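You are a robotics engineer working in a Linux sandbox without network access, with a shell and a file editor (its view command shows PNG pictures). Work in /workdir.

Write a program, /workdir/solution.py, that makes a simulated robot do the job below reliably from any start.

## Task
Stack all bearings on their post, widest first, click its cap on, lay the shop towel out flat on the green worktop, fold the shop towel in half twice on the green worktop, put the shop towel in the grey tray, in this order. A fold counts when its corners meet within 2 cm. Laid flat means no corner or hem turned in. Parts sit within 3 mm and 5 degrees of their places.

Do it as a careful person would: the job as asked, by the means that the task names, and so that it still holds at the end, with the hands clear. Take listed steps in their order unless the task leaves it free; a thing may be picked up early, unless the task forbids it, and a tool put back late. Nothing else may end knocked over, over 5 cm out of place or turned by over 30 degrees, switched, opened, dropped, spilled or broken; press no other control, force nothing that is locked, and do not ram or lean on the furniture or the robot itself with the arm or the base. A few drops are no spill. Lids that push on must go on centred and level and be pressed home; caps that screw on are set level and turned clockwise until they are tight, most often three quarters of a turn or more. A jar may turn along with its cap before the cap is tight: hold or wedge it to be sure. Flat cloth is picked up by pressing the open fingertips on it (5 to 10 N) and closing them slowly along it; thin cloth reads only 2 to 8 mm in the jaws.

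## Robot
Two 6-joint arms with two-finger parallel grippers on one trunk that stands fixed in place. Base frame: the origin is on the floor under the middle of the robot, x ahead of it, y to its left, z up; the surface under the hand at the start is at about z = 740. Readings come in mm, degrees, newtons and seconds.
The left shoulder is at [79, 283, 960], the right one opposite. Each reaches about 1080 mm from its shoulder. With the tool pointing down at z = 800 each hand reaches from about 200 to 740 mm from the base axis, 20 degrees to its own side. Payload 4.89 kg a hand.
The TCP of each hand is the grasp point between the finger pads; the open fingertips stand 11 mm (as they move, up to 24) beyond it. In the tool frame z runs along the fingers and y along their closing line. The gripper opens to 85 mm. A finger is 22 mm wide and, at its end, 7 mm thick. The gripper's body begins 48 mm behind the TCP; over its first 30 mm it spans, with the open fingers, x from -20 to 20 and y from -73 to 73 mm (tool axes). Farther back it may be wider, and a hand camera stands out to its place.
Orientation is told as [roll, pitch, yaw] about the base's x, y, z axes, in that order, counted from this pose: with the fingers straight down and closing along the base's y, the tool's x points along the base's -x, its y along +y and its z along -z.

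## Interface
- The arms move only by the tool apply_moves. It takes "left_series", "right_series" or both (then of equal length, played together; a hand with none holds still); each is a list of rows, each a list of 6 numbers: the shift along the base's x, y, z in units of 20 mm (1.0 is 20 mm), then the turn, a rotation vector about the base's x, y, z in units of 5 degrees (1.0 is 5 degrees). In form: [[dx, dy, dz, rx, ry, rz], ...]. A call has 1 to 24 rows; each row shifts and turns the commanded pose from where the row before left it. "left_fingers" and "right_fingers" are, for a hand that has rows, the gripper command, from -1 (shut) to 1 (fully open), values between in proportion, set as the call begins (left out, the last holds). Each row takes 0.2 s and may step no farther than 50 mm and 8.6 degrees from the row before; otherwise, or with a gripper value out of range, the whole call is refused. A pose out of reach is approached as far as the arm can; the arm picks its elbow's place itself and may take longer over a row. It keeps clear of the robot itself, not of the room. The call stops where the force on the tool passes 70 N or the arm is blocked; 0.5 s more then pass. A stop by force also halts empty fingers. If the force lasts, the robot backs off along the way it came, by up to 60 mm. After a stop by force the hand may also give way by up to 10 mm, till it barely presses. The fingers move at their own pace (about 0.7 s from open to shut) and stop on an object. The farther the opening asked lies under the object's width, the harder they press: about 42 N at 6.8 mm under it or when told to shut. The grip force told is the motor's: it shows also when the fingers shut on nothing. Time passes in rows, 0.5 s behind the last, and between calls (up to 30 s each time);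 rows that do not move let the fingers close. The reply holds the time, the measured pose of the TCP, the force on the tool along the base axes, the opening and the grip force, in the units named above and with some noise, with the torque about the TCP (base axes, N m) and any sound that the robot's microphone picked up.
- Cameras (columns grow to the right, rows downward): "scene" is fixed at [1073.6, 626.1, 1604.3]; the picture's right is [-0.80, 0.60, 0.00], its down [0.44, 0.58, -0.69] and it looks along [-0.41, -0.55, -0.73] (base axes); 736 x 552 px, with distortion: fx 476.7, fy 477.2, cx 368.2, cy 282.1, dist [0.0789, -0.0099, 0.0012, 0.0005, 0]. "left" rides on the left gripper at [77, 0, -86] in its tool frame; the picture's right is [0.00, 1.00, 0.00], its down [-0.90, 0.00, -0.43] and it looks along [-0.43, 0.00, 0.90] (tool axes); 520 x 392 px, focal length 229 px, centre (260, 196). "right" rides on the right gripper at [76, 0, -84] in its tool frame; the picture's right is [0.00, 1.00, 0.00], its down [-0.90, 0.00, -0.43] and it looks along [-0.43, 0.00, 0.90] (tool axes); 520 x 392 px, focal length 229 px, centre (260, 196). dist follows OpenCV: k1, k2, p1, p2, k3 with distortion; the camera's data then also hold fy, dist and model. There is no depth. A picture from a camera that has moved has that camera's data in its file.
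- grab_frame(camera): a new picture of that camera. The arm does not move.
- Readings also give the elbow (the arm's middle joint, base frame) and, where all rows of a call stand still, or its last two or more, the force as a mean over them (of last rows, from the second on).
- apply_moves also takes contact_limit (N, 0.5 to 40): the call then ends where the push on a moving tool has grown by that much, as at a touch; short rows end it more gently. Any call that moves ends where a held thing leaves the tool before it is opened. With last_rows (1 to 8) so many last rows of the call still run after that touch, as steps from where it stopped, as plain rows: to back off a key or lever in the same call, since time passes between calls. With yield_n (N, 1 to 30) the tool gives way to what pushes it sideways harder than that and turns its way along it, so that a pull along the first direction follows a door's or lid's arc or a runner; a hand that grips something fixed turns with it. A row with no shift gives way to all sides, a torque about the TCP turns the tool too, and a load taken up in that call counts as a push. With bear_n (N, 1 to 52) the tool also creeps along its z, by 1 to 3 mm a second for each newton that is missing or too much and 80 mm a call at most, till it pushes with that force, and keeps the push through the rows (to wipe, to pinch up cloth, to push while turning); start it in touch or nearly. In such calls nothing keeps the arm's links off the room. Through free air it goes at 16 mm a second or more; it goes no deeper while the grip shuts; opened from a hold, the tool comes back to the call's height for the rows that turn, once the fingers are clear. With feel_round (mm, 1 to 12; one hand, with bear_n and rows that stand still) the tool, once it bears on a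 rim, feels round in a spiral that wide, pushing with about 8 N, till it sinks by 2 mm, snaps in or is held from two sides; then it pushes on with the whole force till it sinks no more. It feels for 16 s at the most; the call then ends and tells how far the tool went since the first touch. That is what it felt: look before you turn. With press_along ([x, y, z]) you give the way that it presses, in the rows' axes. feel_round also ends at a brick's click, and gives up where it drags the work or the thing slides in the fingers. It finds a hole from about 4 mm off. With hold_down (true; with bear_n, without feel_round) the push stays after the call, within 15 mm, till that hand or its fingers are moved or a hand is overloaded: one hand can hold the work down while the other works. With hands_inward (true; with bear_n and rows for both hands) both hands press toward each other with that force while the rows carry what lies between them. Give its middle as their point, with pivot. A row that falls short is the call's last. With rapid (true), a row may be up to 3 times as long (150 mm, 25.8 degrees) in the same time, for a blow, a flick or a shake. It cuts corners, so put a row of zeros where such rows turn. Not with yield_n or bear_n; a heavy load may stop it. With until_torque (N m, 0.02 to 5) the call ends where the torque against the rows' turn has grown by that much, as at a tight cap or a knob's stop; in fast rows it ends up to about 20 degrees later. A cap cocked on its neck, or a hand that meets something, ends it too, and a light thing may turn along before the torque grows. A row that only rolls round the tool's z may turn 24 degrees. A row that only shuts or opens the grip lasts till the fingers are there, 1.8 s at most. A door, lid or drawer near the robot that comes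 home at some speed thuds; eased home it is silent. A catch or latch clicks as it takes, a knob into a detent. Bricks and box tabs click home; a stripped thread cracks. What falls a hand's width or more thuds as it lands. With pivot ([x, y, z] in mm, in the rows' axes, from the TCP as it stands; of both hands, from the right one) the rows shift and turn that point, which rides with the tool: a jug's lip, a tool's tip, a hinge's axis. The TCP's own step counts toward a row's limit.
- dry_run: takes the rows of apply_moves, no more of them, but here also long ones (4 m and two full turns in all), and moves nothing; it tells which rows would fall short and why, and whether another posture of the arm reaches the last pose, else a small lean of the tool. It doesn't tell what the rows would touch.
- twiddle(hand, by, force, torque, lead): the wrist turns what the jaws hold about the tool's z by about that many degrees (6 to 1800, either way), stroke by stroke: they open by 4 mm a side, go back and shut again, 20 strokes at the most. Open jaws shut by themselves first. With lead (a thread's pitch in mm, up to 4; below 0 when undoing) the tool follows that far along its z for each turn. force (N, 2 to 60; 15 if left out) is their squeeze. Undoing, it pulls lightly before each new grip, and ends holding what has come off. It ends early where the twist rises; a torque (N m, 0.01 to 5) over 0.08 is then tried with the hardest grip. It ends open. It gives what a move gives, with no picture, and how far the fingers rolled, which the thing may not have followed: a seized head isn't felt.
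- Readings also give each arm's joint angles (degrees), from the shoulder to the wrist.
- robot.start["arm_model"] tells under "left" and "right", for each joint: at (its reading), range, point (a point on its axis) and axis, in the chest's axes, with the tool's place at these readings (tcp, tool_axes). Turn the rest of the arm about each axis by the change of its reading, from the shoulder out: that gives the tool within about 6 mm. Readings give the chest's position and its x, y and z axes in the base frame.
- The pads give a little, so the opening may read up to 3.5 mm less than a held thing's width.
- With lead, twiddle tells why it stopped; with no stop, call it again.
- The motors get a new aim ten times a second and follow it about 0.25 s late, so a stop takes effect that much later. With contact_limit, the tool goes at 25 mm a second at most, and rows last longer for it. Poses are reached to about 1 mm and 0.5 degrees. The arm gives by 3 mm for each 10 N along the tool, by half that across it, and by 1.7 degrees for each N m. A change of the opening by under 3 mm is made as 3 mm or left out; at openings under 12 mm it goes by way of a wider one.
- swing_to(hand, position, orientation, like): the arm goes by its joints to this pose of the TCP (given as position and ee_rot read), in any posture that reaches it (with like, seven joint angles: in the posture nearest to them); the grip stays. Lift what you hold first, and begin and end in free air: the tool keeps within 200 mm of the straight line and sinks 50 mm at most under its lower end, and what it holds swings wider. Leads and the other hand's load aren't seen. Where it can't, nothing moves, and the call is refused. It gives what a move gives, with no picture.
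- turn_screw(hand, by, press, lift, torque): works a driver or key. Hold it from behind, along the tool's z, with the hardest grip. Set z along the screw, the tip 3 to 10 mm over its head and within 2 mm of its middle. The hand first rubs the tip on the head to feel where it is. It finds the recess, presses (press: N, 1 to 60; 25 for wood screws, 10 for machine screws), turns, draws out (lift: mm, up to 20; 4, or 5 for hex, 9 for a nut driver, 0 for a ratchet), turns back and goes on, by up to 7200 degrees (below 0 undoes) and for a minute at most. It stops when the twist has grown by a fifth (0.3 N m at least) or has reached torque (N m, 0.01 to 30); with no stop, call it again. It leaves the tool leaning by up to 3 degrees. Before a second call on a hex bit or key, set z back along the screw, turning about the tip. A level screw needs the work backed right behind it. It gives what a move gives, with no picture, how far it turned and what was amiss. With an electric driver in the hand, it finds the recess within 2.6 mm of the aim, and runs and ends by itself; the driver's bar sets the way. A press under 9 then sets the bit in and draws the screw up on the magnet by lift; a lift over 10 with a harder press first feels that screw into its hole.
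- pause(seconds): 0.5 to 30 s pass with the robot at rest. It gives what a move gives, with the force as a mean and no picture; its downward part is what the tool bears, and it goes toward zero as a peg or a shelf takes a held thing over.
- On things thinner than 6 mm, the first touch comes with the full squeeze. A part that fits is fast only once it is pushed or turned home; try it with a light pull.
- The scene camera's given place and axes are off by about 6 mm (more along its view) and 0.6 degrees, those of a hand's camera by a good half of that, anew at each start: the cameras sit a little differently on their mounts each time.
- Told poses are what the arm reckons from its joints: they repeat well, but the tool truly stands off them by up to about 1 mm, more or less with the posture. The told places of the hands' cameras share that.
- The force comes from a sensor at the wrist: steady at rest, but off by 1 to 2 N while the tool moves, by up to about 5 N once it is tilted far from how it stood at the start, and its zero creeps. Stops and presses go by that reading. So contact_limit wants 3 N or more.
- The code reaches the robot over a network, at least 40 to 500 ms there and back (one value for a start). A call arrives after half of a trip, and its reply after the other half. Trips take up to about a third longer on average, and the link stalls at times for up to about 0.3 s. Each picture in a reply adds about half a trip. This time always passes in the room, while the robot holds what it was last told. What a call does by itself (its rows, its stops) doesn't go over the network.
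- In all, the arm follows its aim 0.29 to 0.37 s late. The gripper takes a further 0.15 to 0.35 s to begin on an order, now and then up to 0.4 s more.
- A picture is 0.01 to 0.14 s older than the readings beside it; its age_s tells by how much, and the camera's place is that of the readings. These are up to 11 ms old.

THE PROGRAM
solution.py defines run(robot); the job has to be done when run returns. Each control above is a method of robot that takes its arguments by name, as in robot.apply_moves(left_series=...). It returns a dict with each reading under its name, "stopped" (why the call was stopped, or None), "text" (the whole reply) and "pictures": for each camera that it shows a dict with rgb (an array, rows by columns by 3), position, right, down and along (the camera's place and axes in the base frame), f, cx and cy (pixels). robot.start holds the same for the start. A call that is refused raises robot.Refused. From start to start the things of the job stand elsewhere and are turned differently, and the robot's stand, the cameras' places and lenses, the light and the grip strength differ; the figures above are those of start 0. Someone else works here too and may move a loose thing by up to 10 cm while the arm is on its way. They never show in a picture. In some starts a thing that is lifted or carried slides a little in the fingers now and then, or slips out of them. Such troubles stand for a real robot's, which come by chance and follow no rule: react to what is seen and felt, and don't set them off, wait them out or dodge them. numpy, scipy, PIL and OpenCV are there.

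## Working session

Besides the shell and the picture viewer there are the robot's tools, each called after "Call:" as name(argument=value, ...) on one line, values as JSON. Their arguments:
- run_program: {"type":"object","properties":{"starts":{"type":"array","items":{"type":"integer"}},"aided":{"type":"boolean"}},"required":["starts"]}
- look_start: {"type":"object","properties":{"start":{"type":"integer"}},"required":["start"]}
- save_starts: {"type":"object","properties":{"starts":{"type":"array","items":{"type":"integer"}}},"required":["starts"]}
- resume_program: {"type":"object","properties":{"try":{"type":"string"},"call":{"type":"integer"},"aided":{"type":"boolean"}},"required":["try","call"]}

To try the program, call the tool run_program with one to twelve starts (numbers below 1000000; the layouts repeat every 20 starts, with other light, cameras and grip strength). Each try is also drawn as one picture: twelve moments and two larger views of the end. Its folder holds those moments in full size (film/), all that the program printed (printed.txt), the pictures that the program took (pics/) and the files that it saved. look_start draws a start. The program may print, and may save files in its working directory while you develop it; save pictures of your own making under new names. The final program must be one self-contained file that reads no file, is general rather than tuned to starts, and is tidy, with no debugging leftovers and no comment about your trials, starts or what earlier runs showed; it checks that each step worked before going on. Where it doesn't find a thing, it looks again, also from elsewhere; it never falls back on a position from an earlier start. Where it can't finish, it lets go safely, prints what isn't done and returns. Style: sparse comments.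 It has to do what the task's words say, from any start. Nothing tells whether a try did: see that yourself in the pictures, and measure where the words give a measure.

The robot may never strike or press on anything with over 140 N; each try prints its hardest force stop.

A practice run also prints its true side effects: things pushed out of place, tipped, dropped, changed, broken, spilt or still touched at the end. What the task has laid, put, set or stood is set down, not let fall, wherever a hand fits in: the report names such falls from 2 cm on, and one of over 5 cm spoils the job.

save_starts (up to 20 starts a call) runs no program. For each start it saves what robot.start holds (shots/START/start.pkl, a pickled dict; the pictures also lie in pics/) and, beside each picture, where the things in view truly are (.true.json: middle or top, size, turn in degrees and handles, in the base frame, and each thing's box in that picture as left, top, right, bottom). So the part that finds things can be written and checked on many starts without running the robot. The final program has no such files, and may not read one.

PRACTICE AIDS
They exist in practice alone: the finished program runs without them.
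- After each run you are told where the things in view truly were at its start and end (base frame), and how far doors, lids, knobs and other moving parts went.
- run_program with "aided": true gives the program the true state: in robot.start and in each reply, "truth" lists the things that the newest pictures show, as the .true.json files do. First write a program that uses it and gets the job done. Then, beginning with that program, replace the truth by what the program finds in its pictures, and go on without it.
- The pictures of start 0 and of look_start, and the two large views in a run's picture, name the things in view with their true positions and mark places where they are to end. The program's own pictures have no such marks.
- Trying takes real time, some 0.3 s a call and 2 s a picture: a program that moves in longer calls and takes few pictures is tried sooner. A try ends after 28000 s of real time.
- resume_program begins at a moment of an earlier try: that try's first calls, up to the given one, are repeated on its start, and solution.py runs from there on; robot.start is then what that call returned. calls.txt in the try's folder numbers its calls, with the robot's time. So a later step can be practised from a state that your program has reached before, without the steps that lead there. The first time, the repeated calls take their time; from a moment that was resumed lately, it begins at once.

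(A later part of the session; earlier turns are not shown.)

```bash
cd /workdir && ls src dev && wc -l src/* && cat src/p0_head.py src/p1_rig.py src/p2_view.py
```

```text
dev:
base0.py
build.sh
bx.sh
dbg.py
exp2.py
exp3.py
exp_common.py
fake.py
layouts.py
load.py
m10.py
m11.py
m12.py
m13.py
m14.py
m15.py
m20.py
m21.py
m8.py
m9.py
main_exp4.py
mont.py
mounts.pkl
old2_p6.py
old3_p6.py
old_p5.py
old_p6.py
t_bench.py
t_cal.py
t_cap.py
t_cap2.py
t_cap3.py
t_cloth.py
t_corner.py
t_fing.py
t_frame.py
t_part.py
t_pk.py
t_ring.py
t_seal.py
t_zoom.py

src:
p0_head.py
p1_rig.py
p2_view.py
p3_parts.py
p4_stack.py
p5_cloth.py
p6_towel.py
  105 src/p0_head.py
  129 src/p1_rig.py
  188 src/p2_view.py
  251 src/p3_parts.py
  380 src/p4_stack.py
  152 src/p5_cloth.py
  351 src/p6_towel.py
 1556 total
"""Stack the bearings, cap the post, then flatten, fold and put away the shop towel."""
import itertools
from types import SimpleNamespace as Item

import cv2
import numpy as np
from scipy import ndimage
from scipy.optimize import least_squares, linear_sum_assignment
from scipy.signal import fftconvolve
from scipy.spatial.transform import Rotation

HANDS = ("left", "right")
SIDE = {"left": 1, "right": -1}
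FINGERS_DOWN = np.diag([-1.0, 1.0, -1.0])
UP = np.array([0.0, 0.0, 1.0])
TOP = 740.0


class Unfinished(Exception):
    """A step of the job cannot be completed."""


def norm(v):
    return float(np.linalg.norm(v))


def unit(v):
    return np.asarray(v, float) / max(norm(v), 1e-9)


def wrap(angle, period=360.0):
    return (angle + period / 2) % period - period / 2


def heading(v):
    return float(np.degrees(np.arctan2(v[1], v[0])))


def direction(angle):
    return np.array([np.cos(np.radians(angle)), np.sin(np.radians(angle))])


def perp(v):
    return np.array([-v[1], v[0]])


def pose(xy, z, yaw=0.0, pitch=0.0, roll=0.0):
    return np.array([xy[0], xy[1], z, roll, pitch, yaw], float)


def axes(p):
    return Rotation.from_euler("xyz", p[3:], degrees=True).as_matrix() @ FINGERS_DOWN


def oriented(position, tool, yaw):
    """The pose with these tool axes, its yaw counted near a given one."""
    angles = Rotation.from_matrix(tool @ FINGERS_DOWN).as_euler("xyz", degrees=True)
    return np.r_[position, angles[:2], yaw + wrap(angles[2] - yaw)]


def placed(p, grasped, point):
    """The pose moved so that a point given in the tool frame comes to a place."""
    return np.r_[point - axes(p) @ grasped, p[3:]]


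def slant(normal):
    return float(np.degrees(np.arccos(np.clip(normal[2], -1, 1))))


def shifted(p, dx=0.0, dy=0.0, dz=0.0):
    return p + np.array([dx, dy, dz, 0, 0, 0])


def at_height(p, z):
    return shifted(p, dz=z - p[2])


def eased(n):
    t = np.arange(1, n + 1) / n
    return t - 0.7 * np.sin(2 * np.pi * t) / (2 * np.pi)


def tip_reach(opening):
    """How far the fingertips stand beyond the TCP; they swing on 57 mm links."""
    return 57 * np.sqrt(1 - (opening / 114 - 0.105) ** 2) - 32.7


def tips(p, opening=0.0):
    return p[:3] + tip_reach(opening) * axes(p)[:, 2]


def by_tips(xy, z, yaw, pitch=0.0, roll=0.0):
    """The pose that brings the shut fingertips to a point."""
    p = pose(xy, z, yaw, pitch, roll)
    return shifted(p, *(-tip_reach(0) * axes(p)[:, 2]))


def backed(p, distance):
    return shifted(p, *(-distance * axes(p)[:, 2]))


def turned(v, angle):
    return v[0] * direction(angle) + v[1] * direction(angle + 90)


# Balls that wrap a hand above its fingers: middles in the tool frame, and radii.
HAND_BALLS = np.array([(0, 0, -15, 22), (0, 48, -62, 27), (0, -48, -62, 27), (0, 0, -110, 48), (0, 0, -170, 50),
                       (0, 0, -230, 55), (50, 0, -110, 25), (77, 0, -92, 27)], float)


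def balls(p):
    return p[:3] + HAND_BALLS[:, :3] @ axes(p).T


def hands_apart(left, right):
    gaps = np.linalg.norm(balls(left)[:, None] - balls(right), axis=-1) - HAND_BALLS[:, 3:] - HAND_BALLS[:, 3]
    return gaps.min() > 6


class Rig:
    """The two arms, driven by absolute poses [x, y, z, roll, pitch, yaw]."""

    def __init__(self, robot):
        self.robot = robot
        self.state = robot.start
        self.sounds = ""
        self.mount = {hand: np.zeros(6) for hand in HANDS}

    def pose(self, hand):
        p = np.array([*self.state[hand + "_position"], *self.state[hand + "_ee_rot"]], float)
        arm = -SIDE[hand] * self.state[hand + "_joint angles"][0]
        p[5] = arm + wrap(p[5] - arm)
        return p

    def opening(self, hand):
        return self.state[hand + "_opening"]

    def force(self, hand):
        return np.array(self.state.get(hand + "_mean force", self.state[hand + "_ft_force"]), float)

    @staticmethod
    def neutral_yaw(hand, xy):
        """The yaw at which the wrist is in the middle of its travel."""
        arm = np.asarray(xy[:2]) - (60, 420 * SIDE[hand])
        return heading(arm) + SIDE[hand] * np.degrees(np.arcsin(min(0.9, 127 / norm(arm))))

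    def rows(self, ways, step, turn):
        """Rows that take each hand through its poses, all hands in step."""
        ways = {hand: [self.pose(hand), *np.atleast_2d(way)] for hand, way in ways.items()}
        rows = {hand: [] for hand in ways}
        for k in range(len(next(iter(ways.values()))) - 1):
            legs = [way[k + 1] - way[k] for way in ways.values()]
            n = int(max(np.ceil(max(norm(d[:3]) / step, 1.15 * norm(d[3:]) / turn, 1)) for d in legs))
            for hand, way in ways.items():
                points = np.linspace(way[k], way[k + 1], n + 1)
                    twist = Rotation.from_matrix(axes(b) @ axes(a).T).as_rotvec(degrees=True)
                    rows[hand].append([float(v) for v in (*(b[:3] - a[:3]) / 20, *twist / 5)])
        return rows

    def play(self, rows, fingers=None, **options):
        count = len(next(iter(rows.values())))
        for first in range(0, count, 24):
            call = {hand + "_series": series[first:first + 24] for hand, series in rows.items()}
            for hand, opening in (fingers or {}).items():
                call[hand + "_fingers"] = float(np.clip(opening / 42.5 - 1, -1, 1))
            self.state = self.robot.apply_moves(**call, **options)
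            self.sounds += str(self.state.get("heard", ""))
            dbg_move(self, rows, fingers, options)
            if self.state["stopped"]:
                return False
        return True

    def move(self, ways, fingers=None, step=48.0, turn=8.4, **options):
        """True unless the move was stopped on the way."""
        return self.play(self.rows(ways, step, turn), fingers, **options)

    def travel(self, ways, fingers=None):
        """A brisk move through free air; True if every hand got there."""
        self.move(ways, fingers, step=70.0, turn=18.0, rapid=True)
        return self.arrived(ways)

    def follow(self, ways):
        """Moves along paths to their ends, even if a hand loses its load on the way."""
        for _ in range(3):
            self.move(ways)
            if self.arrived(ways):
                return True
            gone = np.argmin(sum(np.linalg.norm(np.array(way) - self.pose(hand), axis=1) for hand, way in ways.items()))
            ways = {hand: way[min(gone + 1, len(way) - 1):] for hand, way in ways.items()}
        return False

    def arrived(self, ways, within=8.0):
        return all(norm(self.pose(hand) - np.atleast_2d(way)[-1]) < within for hand, way in ways.items())

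    def stay(self, hands, rows=1, fingers=None, **options):
        return self.play({hand: [[0.0] * 6] * rows for hand in hands}, fingers, **options)

    def grip(self, fingers, **options):
        return self.stay(fingers, 1, fingers, **options)

    def reaches(self, ways):
        """Whether the arms could follow these poses, clear of each other."""
        legs = len(np.atleast_2d(next(iter(ways.values()))))
        left, right = (np.vstack([self.pose(hand), ways.get(hand, [self.pose(hand)] * legs)]) for hand in HANDS)
        for k, t in itertools.product(range(legs), (0.25, 0.5, 0.75, 1.0)):
            if not hands_apart(left[k] + t * (left[k + 1] - left[k]), right[k] + t * (right[k + 1] - right[k])):
                dbg("   hands meet", k, t)
                return False
        for step, turn in ((150, 45), (300, 90), (900, 170)):
            rows = self.rows(ways, step, turn)
            if len(next(iter(rows.values()))) <= max(24, legs):
                break
        try:
            reply = self.robot.dry_run(**{hand + "_series": series for hand, series in rows.items()})
        except self.robot.Refused:
            return False
        dbg_if("fall short" in reply["text"], "   dry:", reply["text"][:170])
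        return "fall short" not in reply["text"]

    def calibrate(self, hand):
        """Finds how the hand's camera sits; the fingers must be fully open."""
        self.mount[hand] = np.zeros(6)
        mount = self.look(hand).mount_error()
        if mount is not None:
            self.mount[hand] = mount
        return mount is not None

    def look(self, hand):
        reply = self.robot.grab_frame(camera=hand)
        dbg_truth(reply)
        return View(reply["pictures"][hand], self.pose(hand), self.opening(hand)).remounted(self.mount[hand])


# Edges of a finger pad in the tool frame: their ends, and the side that looks brighter.
PAD_EDGES = (((11.2, 43.95, -23), (11.2, 43.95, 8), (0, 1, 0)),
             ((11.2, 49.17, -23), (11.2, 49.17, -3), (0, -1, 0)),
             ((11.2, 45.2, -26.45), (11.2, 48.0, -26.45), (0, 0, 1)),
             ((-7, 42.5, 10.72), (7, 42.5, 10.72), (0, 0, 1)),
             ((-10.48, 42.5, -20), (-10.48, 42.5, 6), (-1, 0, 0)))
# Half of the open gripper's outline in its camera's picture, from the middle column.
GRIPPER = np.array([(0, 350), (-68, 350), (-66, 215), (-108, 215), (-160, 276), (-262, 294), (-262, 400)])


def slope(image, pixels, normals):
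    """How much an image rises over one pixel along the normals."""
    ends = [pixels + way * normals for way in (0.5, -0.5)]
    high, low = (ndimage.map_coordinates(image, [p[..., 1], p[..., 0]], order=3, mode="nearest", prefilter=False)
                 for p in ends)
    return high - low


class View:
    """A picture from a hand camera, with the geometry to go between pixels and the base frame."""

    def __init__(self, picture, tool, opening):
        self.picture, self.tool, self.opening = picture, tool, opening
        self.rgb = np.asarray(picture["rgb"])
        self.cache = None
        self.free = np.pad(np.full(np.subtract(self.rgb.shape[:2], 2), 255, np.uint8), 1)
        cv2.fillPoly(self.free, [np.vstack([GRIPPER, GRIPPER[::-1] * (-1, 1)]) + (260, 0)], 0)
        self.focal = np.array([picture["f"], picture.get("fy", picture["f"])], float)
        self.centre = np.array([picture["cx"], picture["cy"]], float) - 0.5
        self.origin = np.array(picture["position"], float)
        self.frame = np.array([picture["right"], picture["down"], picture["along"]], float)

    def remounted(self, mount):
        """The same picture for a camera shifted (mm) and turned (degrees) in its own axes."""
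        view = View(self.picture, self.tool, self.opening)
        view.origin = view.origin + mount[:3] @ view.frame
        view.frame = Rotation.from_rotvec(mount[3:], degrees=True).as_matrix().T @ view.frame
        return view

    def mount_error(self):
        """How the camera sits on its mount, from the edges of the fully open finger pads in the picture."""
        points, along, brighter = [], [], []
        for mirror in (np.array([1, 1, 1]), np.array([1, -1, 1])):
            for a, b, normal in PAD_EDGES:
                for point in np.linspace(a, b, 7):
                    points.append(self.tool[:3] + axes(self.tool) @ (point * mirror))
                    along.append(axes(self.tool) @ (unit(np.subtract(b, a)) * mirror))
                    brighter.append(axes(self.tool) @ (normal * mirror))
        points = np.array(points)
        pixels = self.project(points)
        normals = np.array([unit(perp(t)) for t in self.project(points + along) - pixels])
        normals *= np.sign(((self.project(points + brighter) - pixels) * normals).sum(1))[:, None]
        grey = cv2.GaussianBlur(self.rgb.astype(np.float32).mean(-1), (0, 0), 0.7)
        shifts = np.array(list(itertools.product(range(-20, 21), repeat=2)))
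        for finger in np.split(np.arange(len(points)), 2):
            fits = np.clip(slope(grey, pixels[finger] + shifts[:, None], normals[finger]), -8, 8).sum(1)
            pixels[finger] += shifts[fits.argmax()]
        mount = np.zeros(6)
        for reach in (2.5, 1.5, 1.5):
            steps = np.arange(-reach, reach + 0.01, 0.05)
            profile = slope(grey, pixels[:, None] + steps[:, None] * normals[:, None], normals[:, None])
            peak = profile.argmax(1)
            clear = (peak > 0) & (peak < len(steps) - 1) & (profile.max(1) > 2.5)
            seen = pixels + steps[peak][:, None] * normals

            def misfit(m):
                off = ((self.remounted(m).project(points) - seen) * normals).sum(1)
                return np.r_[off[clear] / 0.4, m / (2.5, 2.5, 4.5, 0.22, 0.22, 0.22)]

            mount = least_squares(misfit, mount, loss="soft_l1").x
            pixels = self.remounted(mount).project(points)
        return mount if clear.mean() > 0.75 else None

    def project(self, points):
        local = (np.asarray(points, float) - self.origin) @ self.frame.T
        return self.centre + self.focal * local[..., :2] / np.maximum(local[..., 2:], 1e-3)

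    def on_plane(self, pixels, z):
        flat = (np.asarray(pixels, float) - self.centre) / self.focal
        rays = np.concatenate([flat, np.ones_like(flat[..., :1])], -1) @ self.frame
        return self.origin + rays * ((z - self.origin[2]) / np.minimum(rays[..., 2:], -1e-3))

    def hide(self, point, radius):
        """Leaves a held thing out of the picture."""
        size = radius * self.focal[0] / norm(point - self.origin)
        cv2.circle(self.free, [int(v) for v in self.project(point)], int(size), 0, -1)
        self.cache = None

    def tones(self):
        """Smoothed logarithms of the colours; not a number where the gripper is in the way."""
        if self.cache is None:
            self.cache = np.log(cv2.GaussianBlur(self.rgb.astype(np.float32), (0, 0), 0.6) + 30)
            self.cache[self.free == 0] = np.nan
        return self.cache

    def sample(self, points, image=None, mode=cv2.INTER_LINEAR):
        pixels = np.clip(self.project(points), -9, 2000).astype(np.float32)
        return cv2.remap(self.rgb if image is None else image, pixels[..., 0], pixels[..., 1], mode, None, cv2.BORDER_REPLICATE)


class Plan:
    """A top view of a level plane, put together from views; rows run along x, columns along y."""

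    def __init__(self, views, low, high, z, scale=1.0):
        self.low, self.scale = np.array(low, float), scale
        grid = np.meshgrid(*(np.arange(a, b, scale) for a, b in zip(low, high)), indexing="ij")
        points = np.stack([*grid, np.full(grid[0].shape, float(z))], -1).astype(np.float32)
        total = np.zeros(points.shape, np.float32)
        weight = np.zeros(points.shape[:2], np.float32)
        for view in views:
            fade = np.clip(cv2.distanceTransform(view.free, cv2.DIST_L2, 3) / 12, 0, 1)
            near = (300 / np.linalg.norm(points - view.origin, axis=-1)) ** 24
            share = (view.sample(points, fade) ** 3 * near).astype(np.float32)
            total += share[..., None] * view.sample(points, mode=cv2.INTER_CUBIC)
            weight += share
        self.seen = weight > 1e-20
        self.rgb = total / np.maximum(weight, 1e-20)[..., None]

    def place(self, cells):
        return self.low + np.asarray(cells, float) * self.scale

    def cell(self, xy):
        return (np.asarray(xy, float) - self.low) / self.scale

    def values(self, image, xy):
        cells = self.cell(xy)
        return ndimage.map_coordinates(image, [cells[..., 0], cells[..., 1]], order=1, output=float)

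    def outline(self, mask):
        contours = cv2.findContours(mask.astype(np.uint8), cv2.RETR_EXTERNAL, cv2.CHAIN_APPROX_NONE)[0]
        return self.place(max(contours, key=cv2.contourArea)[:, 0, ::-1])


def chroma(rgb, blur=1.0):
    """Red against green, green against blue (both as shares of the brightness), and the brightness."""
    f = cv2.GaussianBlur(np.asarray(rgb, np.float32), (0, 0), blur)
    light = f.sum(-1) + 15
    return (f[..., 0] - f[..., 1]) / light, (f[..., 1] - f[..., 2]) / light, light / 3


def morph(mask, operation, size):
    disc = cv2.getStructuringElement(cv2.MORPH_ELLIPSE, (int(size) | 1, int(size) | 1))
    return cv2.morphologyEx(mask.astype(np.uint8), operation, disc) > 0


def largest(mask):
    labels, count = ndimage.label(mask)
    if count == 0:
        return mask
    return labels == 1 + np.argmax(np.bincount(labels.ravel())[1:])


def rectangle(points):
    """The smallest rectangle round the points: middle, unit axes (the first nearest to x), sides."""
    centre, sides, angle = cv2.minAreaRect(np.asarray(points, np.float32))
    first = direction(wrap(angle, 90))
    if abs(first @ direction(angle)) < 0.7:
        sides = sides[::-1]
    return Item(centre=np.array(centre), axes=np.array([first, perp(first)]), sides=np.array(sides))


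def edge_strength(view, points, normals, reach=0.0):
    """The colour step across runs of four points of each guessed outline; not a number where hidden."""
    half = max(reach, 0.8 * norm(points[0].mean(0) - view.origin) / view.focal[0])
    step = view.sample(points + half * normals, view.tones()) - view.sample(points - half * normals, view.tones())
    return np.sqrt(np.linalg.norm(step.reshape(len(points), -1, 4, 3).mean(2), axis=-1))


def support(strengths):
    """The mean strength along each guess, lower where little of it is seen."""
    strengths = np.hstack(strengths)
    return np.nansum(strengths, 1) / np.maximum(np.isfinite(strengths).sum(1), 24)


def climb(score, start, spread, rounds=12, count=150):
    """A random search that closes in on the best guess; gives it and its score."""
    chance = np.random.default_rng(0)
    middle, scatter = np.array(start, float), np.diag(np.square(spread)) + 1e-9
    best = middle
    for _ in range(rounds):
        guesses = np.vstack([best, middle, chance.multivariate_normal(middle, scatter, count, check_valid="ignore")])
        values = score(guesses)
        good = guesses[np.argsort(-values)[:count // 12]]
        scatter = 0.25 * scatter + 0.75 * (good - middle).T @ (good - middle) / len(good)
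        middle, best = good.mean(0), good[0]
    return best, float(values.max())
```

```bash
cd /workdir && cat src/p3_parts.py
```

```text
# Each seal's look is given in logarithms: red over green, green over blue, brightness.
BEARINGS = [Item(name=name + "-sealed bearing", width=width, bore=bore, height=height, seal=seal)
            for name, width, bore, height, seal in (
                ("white", 55, 30, 13, (0.01, 0.02, 5.6)), ("black", 52, 25, 15, (0.04, 0.05, 4.6)),
                ("blue", 47, 20, 14, (-0.18, -0.3, 5.0)), ("red", 40, 17, 12, (0.58, 0.08, 4.95)),
                ("green", 35, 15, 11, (-0.22, 0.2, 4.8)), ("orange", 32, 12, 10, (0.33, 0.36, 5.25)),
                ("brown", 26, 10, 8, (0.15, 0.1, 4.95)))]
CAP = Item(name="cap", width=24, height=18)
POST = Item(width=80, foot=14, tip=96, outline=((40, 0), (28, 42), (20, 65), (16, 102)))
BOARD = Item(sides=np.array([320.0, 210.0]), height=9)
TRAY = Item(sides=np.array([271.0, 271.0]), height=34, floor=4)
DECK = TOP + BOARD.height


def spokes(normals, count=32):
    """Unit vectors all round each normal."""
    u = np.cross(np.where(abs(normals[:, 1:2]) < 0.9, (0, 1, 0), (1, 0, 0)), normals)
    u /= np.linalg.norm(u, axis=1, keepdims=True)
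    angles = np.linspace(0, 2 * np.pi, count, endpoint=False)[:, None]
    return u[:, None] * np.cos(angles) + np.cross(normals, u)[:, None] * np.sin(angles)


def leaning(slopes):
    normals = np.c_[slopes, np.ones(len(slopes))]
    return normals / np.linalg.norm(normals, axis=1, keepdims=True)


def face_support(views, part, guesses):
    """How well a bearing's four circles and its seal show, for guesses of the middle and slope of its face."""
    radii = (part.bore + (part.width - part.bore) * np.array([0, 0.28, 0.715, 1])) / 2 + (0.7, 0, 0, -0.5)
    round_about = spokes(leaning(guesses[:, 3:]))
    out = np.tile(round_about, (1, 4, 1))
    points = guesses[:, None, :3] + np.repeat(radii, 32)[:, None] * out
    seal = guesses[:, None, :3] + radii[1:3].mean() * round_about
    tones = np.hstack([view.sample(seal, view.tones()) for view in views])
    looks = np.dstack([-np.diff(tones), tones.mean(-1)])
    likeness = np.clip(0.5 - np.linalg.norm((looks - part.seal) * (1, 1, 0.3), axis=-1), 0, 0.42)
    return support([edge_strength(view, points, out) for view in views]) + 0.8 * support([likeness])


def fit_face(views, part, top, spread, normal=UP, rounds=12):
    """The middle and the normal of a bearing's upper face near a guess, and how clearly it shows."""
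    shift, rise, tilt = spread
    start, spread = np.r_[top, normal[:2] / normal[2]], np.array([shift, shift, rise, tilt, tilt])
    best, score = climb(lambda guesses: face_support(views, part, guesses)
                        - 0.002 * np.square((guesses - start) / spread).sum(1), start, spread, rounds)
    normal = leaning(best[None, 3:])[0]
    return Item(part=part, top=best[:3], foot=best[:3] - part.height * normal, normal=normal, score=score)


def round_spots(views, low, high, count):
    """Places that circular edges run round, the clearest first."""
    offsets = np.arange(-27, 28)[:, None] + 1j * np.arange(-27, 28)
    kernel = np.exp(-2j * np.angle(offsets)) * ((abs(offsets) > 3) & (abs(offsets) < 27)) / (abs(offsets) + 3)
    heat = 0
    for view in views:
        plan = Plan([view], low, high, DECK + 11)
        tones = np.log(cv2.GaussianBlur(plan.rgb, (0, 0), 0.7) + 30)
        edges = ((np.gradient(tones, axis=0) + 1j * np.gradient(tones, axis=1)) ** 2).sum(-1)
        edges *= morph(plan.seen, cv2.MORPH_ERODE, 7) / np.sqrt(abs(edges) + 0.002)
        heat = np.maximum(heat, ndimage.gaussian_filter(fftconvolve(edges, kernel, "same").real, 1.0))
    peaks = np.argwhere((heat == ndimage.maximum_filter(heat, 31)) & (heat > 2.0))
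    return plan.place(sorted(peaks, key=lambda cell: -heat[tuple(cell)])[:count])


COMPASS = np.array([direction(angle) for angle in range(0, 360, 15)])


def cap_patch(view, near, within):
    """The cap's yellow patch in a view: where it lies, and how far it extends each way in pixels; or None."""
    tones = np.log(cv2.GaussianBlur(view.rgb.astype(np.float32), (0, 0), 0.6) + 15)
    yellow, red = tones[..., 1] - tones[..., 2], tones[..., 0] - tones[..., 1]
    labels, count = ndimage.label(morph((yellow > 0.58) & (red > -0.05) & (red < 0.5 * yellow), cv2.MORPH_OPEN, 3))
    for label in 1 + np.argsort(-np.bincount(labels.ravel(), minlength=count + 1)[1:])[:8]:
        patch = labels == label
        place = view.on_plane(np.argwhere(patch).mean(0)[::-1], near[2])
        area = patch.sum() * (norm(place - view.origin) / view.focal[0]) ** 2
        about = morph(patch, cv2.MORPH_DILATE, 7)
        if norm(place - near) < within and 230 < area < 1100 and view.free[patch].all():
            blue = np.exp(-yellow)
            level = (np.median(blue[patch]) + np.median(blue[morph(about, cv2.MORPH_DILATE, 5) & ~about])) / 2
            fine = cv2.resize((level - blue) * about - 0.1 * ~about, None, fx=3, fy=3)
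            pixels = (np.argwhere(largest(fine > 0))[:, ::-1] - 1) / 3
            return Item(place=place, extents=(pixels @ COMPASS.T).max(0) + 0.1)
    return None


def fit_cap(views, near, within, axes_to_try=(UP,)):
    """The cap's middle and axis from its outlines, or None; the axis may yet point to either end."""
    seen = [(view, patch) for view in views if (patch := cap_patch(view, near, within))]
    if not seen:
        return None
    rims = np.array([(12, 7.8), (10.8, 9), (12, -7.8), (10.8, -9)])

    def misfit(guess):
        axis = unit(guess[3:])
        points = (guess[:3] + rims[:, :1, None] * spokes(axis[None]) + rims[:, 1:, None] * axis).reshape(-1, 3)
        off = [(view.project(points) @ COMPASS.T).max(0) - patch.extents for view, patch in seen]
        return np.r_[np.concatenate(off) / 0.4, norm(guess[3:]) - 1, (guess[2] - near[2]) / 4]

    fits = [least_squares(misfit, np.r_[seen[0][1].place, unit(axis + (0.05, 0.03, 0.02))], loss="soft_l1", max_nfev=40)
            for axis in axes_to_try]
    best = min(fits, key=lambda fit: fit.cost)
    return cap_at(best.x[:3], unit(best.x[3:]) * np.copysign(1, best.x[5]), best.cost / len(best.fun))


def cap_at(centre, normal, misfit=0.0):
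    half = CAP.height / 2 * normal
    return Item(part=CAP, centre=centre, normal=normal, top=centre + half, foot=centre - half, misfit=misfit)


def closed_end_first(views, cap):
    """The cap with its normal pointing out of the closed end, as told by the end that is seen best."""
    view, way = max(itertools.product(views, (1, -1)), key=lambda c: c[1] * unit(c[0].origin - cap.centre) @ cap.normal)
    end = cap.centre + way * CAP.height / 2 * cap.normal
    light = view.sample(end + np.array([1.5, 3.0, 6.5, 8.0])[:, None, None] * spokes(cap.normal[None]), view.tones())
    light = light[..., :2].mean(-1)
    contrast = np.nanmean(abs(light[:2] - np.nanmedian(light[2:])))
    dbg("   end contrast", contrast, way, way * unit(view.origin - cap.centre) @ cap.normal)
    return cap_at(cap.centre, cap.normal * (-way if contrast > 0.09 else way), cap.misfit)


def fit_post(views, place, spread=1.5):
    """Where the post's blue foot stands near a guess of the middle of its top, and how clearly its rim shows."""
    out = spokes(UP[None], 64)

    def score(guesses):
        rim = np.c_[guesses, np.full(len(guesses), place[2] - 0.5)][:, None] + POST.width / 2 * out
        steps = []
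        for view in views:
            points = rim - (POST.foot - 1) * UP * (((view.origin - rim) * out).sum(-1, keepdims=True) > 0)
            half = 1.0 * norm(place - view.origin) / view.focal[0]
            step = view.sample(points + half * out, view.tones()) - view.sample(points - half * out, view.tones())
            steps.append(np.clip(step[..., 0] - step[..., 2], 0, None))
        return support(steps)

    best, clarity = climb(score, place[:2], (spread, spread), 8)
    return np.r_[best, place[2]], clarity


def blue_disc(plan):
    """The middle of the patch that looks most like the post's foot."""
    red, yellow, _ = chroma(plan.rgb)
    blue = (red + yellow < -0.015) & (yellow < 0.01) & plan.seen
    reach = int(62 / plan.scale)
    radius = plan.scale * np.hypot(*np.ogrid[-reach:reach + 1, -reach:reach + 1])
    kernel = 1.0 * ((radius > 24) & (radius < POST.width / 2)) - 0.5 * ((radius > 44) & (radius < 62))
    heat = fftconvolve(blue * 1.0, kernel, "same")
    return plan.place(np.unravel_index(heat.argmax(), heat.shape))


def fit_box(views, sides, z, place):
    """A level rectangle of known size near a place."""
    along = np.linspace(-0.45, 0.45, 20)[:, None]
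    normals = np.repeat([(1, 0), (0, 1), (-1, 0), (0, -1)], 20, 0)
    outline = (normals / 2 + np.tile(along, (4, 1)) * normals[:, ::-1]) * sides

    def score(guesses, reach):
        turn = np.exp(1j * np.radians(guesses[:, 2:]))
        points, out = (guesses[:, :2] @ (1, 1j))[:, None] + turn * (outline @ (1, 1j)), turn * (normals @ (1, 1j))
        points = np.dstack([points.real, points.imag, np.full(points.shape, z)])
        out = np.dstack([out.real, out.imag, 0 * out.real])
        steps = []
        for view in views:
            beyond, within = (view.sample(points + way * reach * out, view.tones()) for way in (1, -1))
            steps.append(np.clip((beyond - within) @ (-1.0, 1.2, -0.2), -0.1, 0.3))
        return support(steps)

    best = max(([*place, yaw] for yaw in range(0, 180, 6)), key=lambda guess: score(np.array([guess]), 16)[0])
    for reach in (12, 5, 2):
        best = climb(lambda guesses: score(guesses, reach), best, (reach, reach, reach / 3), 6)[0]
    first = direction(best[2])
    return Item(centre=best[:2], axes=np.array([first, perp(first)]), sides=sides, yaw=best[2])


def outside(box, xy):
    """How far places lie outside a rectangle; below zero within it."""
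    beyond = abs((np.asarray(xy)[..., :2] - box.centre) @ box.axes.T) - box.sides / 2
    return np.linalg.norm(np.maximum(beyond, 0), axis=-1) + np.minimum(beyond.max(-1), 0)


def greens(plan):
    red, yellow, _ = chroma(plan.rgb)
    return (yellow - red > 0.07) & (red < -0.015) & (yellow > 0.01) & plan.seen


class Bench:
    """Where the worktop and the fixed things on it are, from an overview."""

    def __init__(self, views):
        area = (120, -1000), (1150, 700), TOP, 2.0
        self.plan = plan = Plan(views, *area)
        bare = largest(morph(np.any([greens(Plan([view], *area)) for view in views], 0), cv2.MORPH_OPEN, 5))
        if bare.sum() < 4e4:
            raise Unfinished("the green worktop is not in sight")
        cells = np.argwhere(bare)
        rows, columns = bare[bare.sum(1) > 100], bare[:, bare.sum(0) > 100]
        near = plan.place((np.percentile(columns.argmax(0), 25), np.percentile(rows.argmax(1), 25)))
        far = plan.place((cells[:, 0].max(), rows.shape[1] - np.percentile(rows[:, ::-1].argmax(1), 25)))
        self.front = near[0]
        self.worktop = Item(centre=(near + far) / 2, axes=np.eye(2), sides=far - near)
        self.places = plan.place(np.moveaxis(np.indices(bare.shape), 0, -1))
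        covered = ~bare & (outside(self.worktop, self.places) < -6)
        red, yellow, _ = chroma(plan.rgb, 2)
        warmth = red + yellow - np.median((red + yellow)[bare])
        towel = morph((red > 0.1) & (yellow < 0.5 * red), cv2.MORPH_OPEN, 3)
        towel = morph(largest(morph(towel, cv2.MORPH_CLOSE, 11)), cv2.MORPH_DILATE, 25)
        self.board = fit_box(views, BOARD.sides, DECK, self.middle(covered & ~towel & (warmth > 0.085) & (yellow > 0.05)))
        self.tray = fit_box(views, TRAY.sides, TOP + TRAY.height, self.middle(covered & (abs(warmth - 0.03) < 0.05)))
        other = covered & ~towel & (outside(self.board, self.places) > 45) & (outside(self.tray, self.places) > 15)
        self.room = 2.0 * ndimage.distance_transform_edt(~morph(other, cv2.MORPH_OPEN, 9))
        self.post = None
        self.find_post(views)

    def floor(self, xy):
        return DECK if outside(self.board, xy) < 0 else TOP

    def find_post(self, views):
        """Notes the middle of the top of the post's foot, if the views show it."""
        guess = blue_disc(Plan(views, self.board.centre - 270, self.board.centre + 270, DECK + POST.foot, 1.5))
        post, clarity = fit_post(views, np.r_[guess, self.floor(guess) + POST.foot], 3.0)
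        dbg("   post", post, clarity)
        if clarity > 0.12:
            self.post = post
        elif self.post is None:
            raise Unfinished("the post is not in sight")
        return clarity > 0.12

    def gap(self, p, opening, loose=(), post=True):
        """How far a hand at this pose keeps off the things on the worktop; loose ones are (place, radius, top)."""
        pads = [(x, way * (opening / 2 + 3.5), tip_reach(opening) - back, 4)
                for way in (1, -1) for x in (-7, 0, 7) for back in (4, 16, 30)]
        shape = np.vstack([pads, HAND_BALLS[1:]])
        middles = p[:3] + shape[:, :3] @ axes(p).T
        xy = middles[:, :2]
        if post:
            loose = [*loose, *((self.post, radius, self.post[2] + top) for radius, top in POST.outline)]
        things = [(outside(self.board, xy), DECK), (abs(outside(self.tray, xy) + 3) - 3, TOP + TRAY.height),
                  (self.plan.values(self.room, xy) + 0.5, TOP + 60),
                  *((np.linalg.norm(xy - place[:2], axis=1) - radius, top) for place, radius, top in loose)]
        return min((np.hypot(np.maximum(aside, 0), np.maximum(middles[:, 2] - top, 0)) - shape[:, 3]).min()
                   for aside, top in things)

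    def clear(self, p, opening):
        return self.gap(p, opening) > 0.5

    def middle(self, mask):
        mask = ndimage.binary_fill_holes(largest(morph(mask, cv2.MORPH_OPEN, 5)))
        if mask.sum() < 4000:
            raise Unfinished("the board or the tray is not in sight")
        return rectangle(self.places[mask]).centre
```

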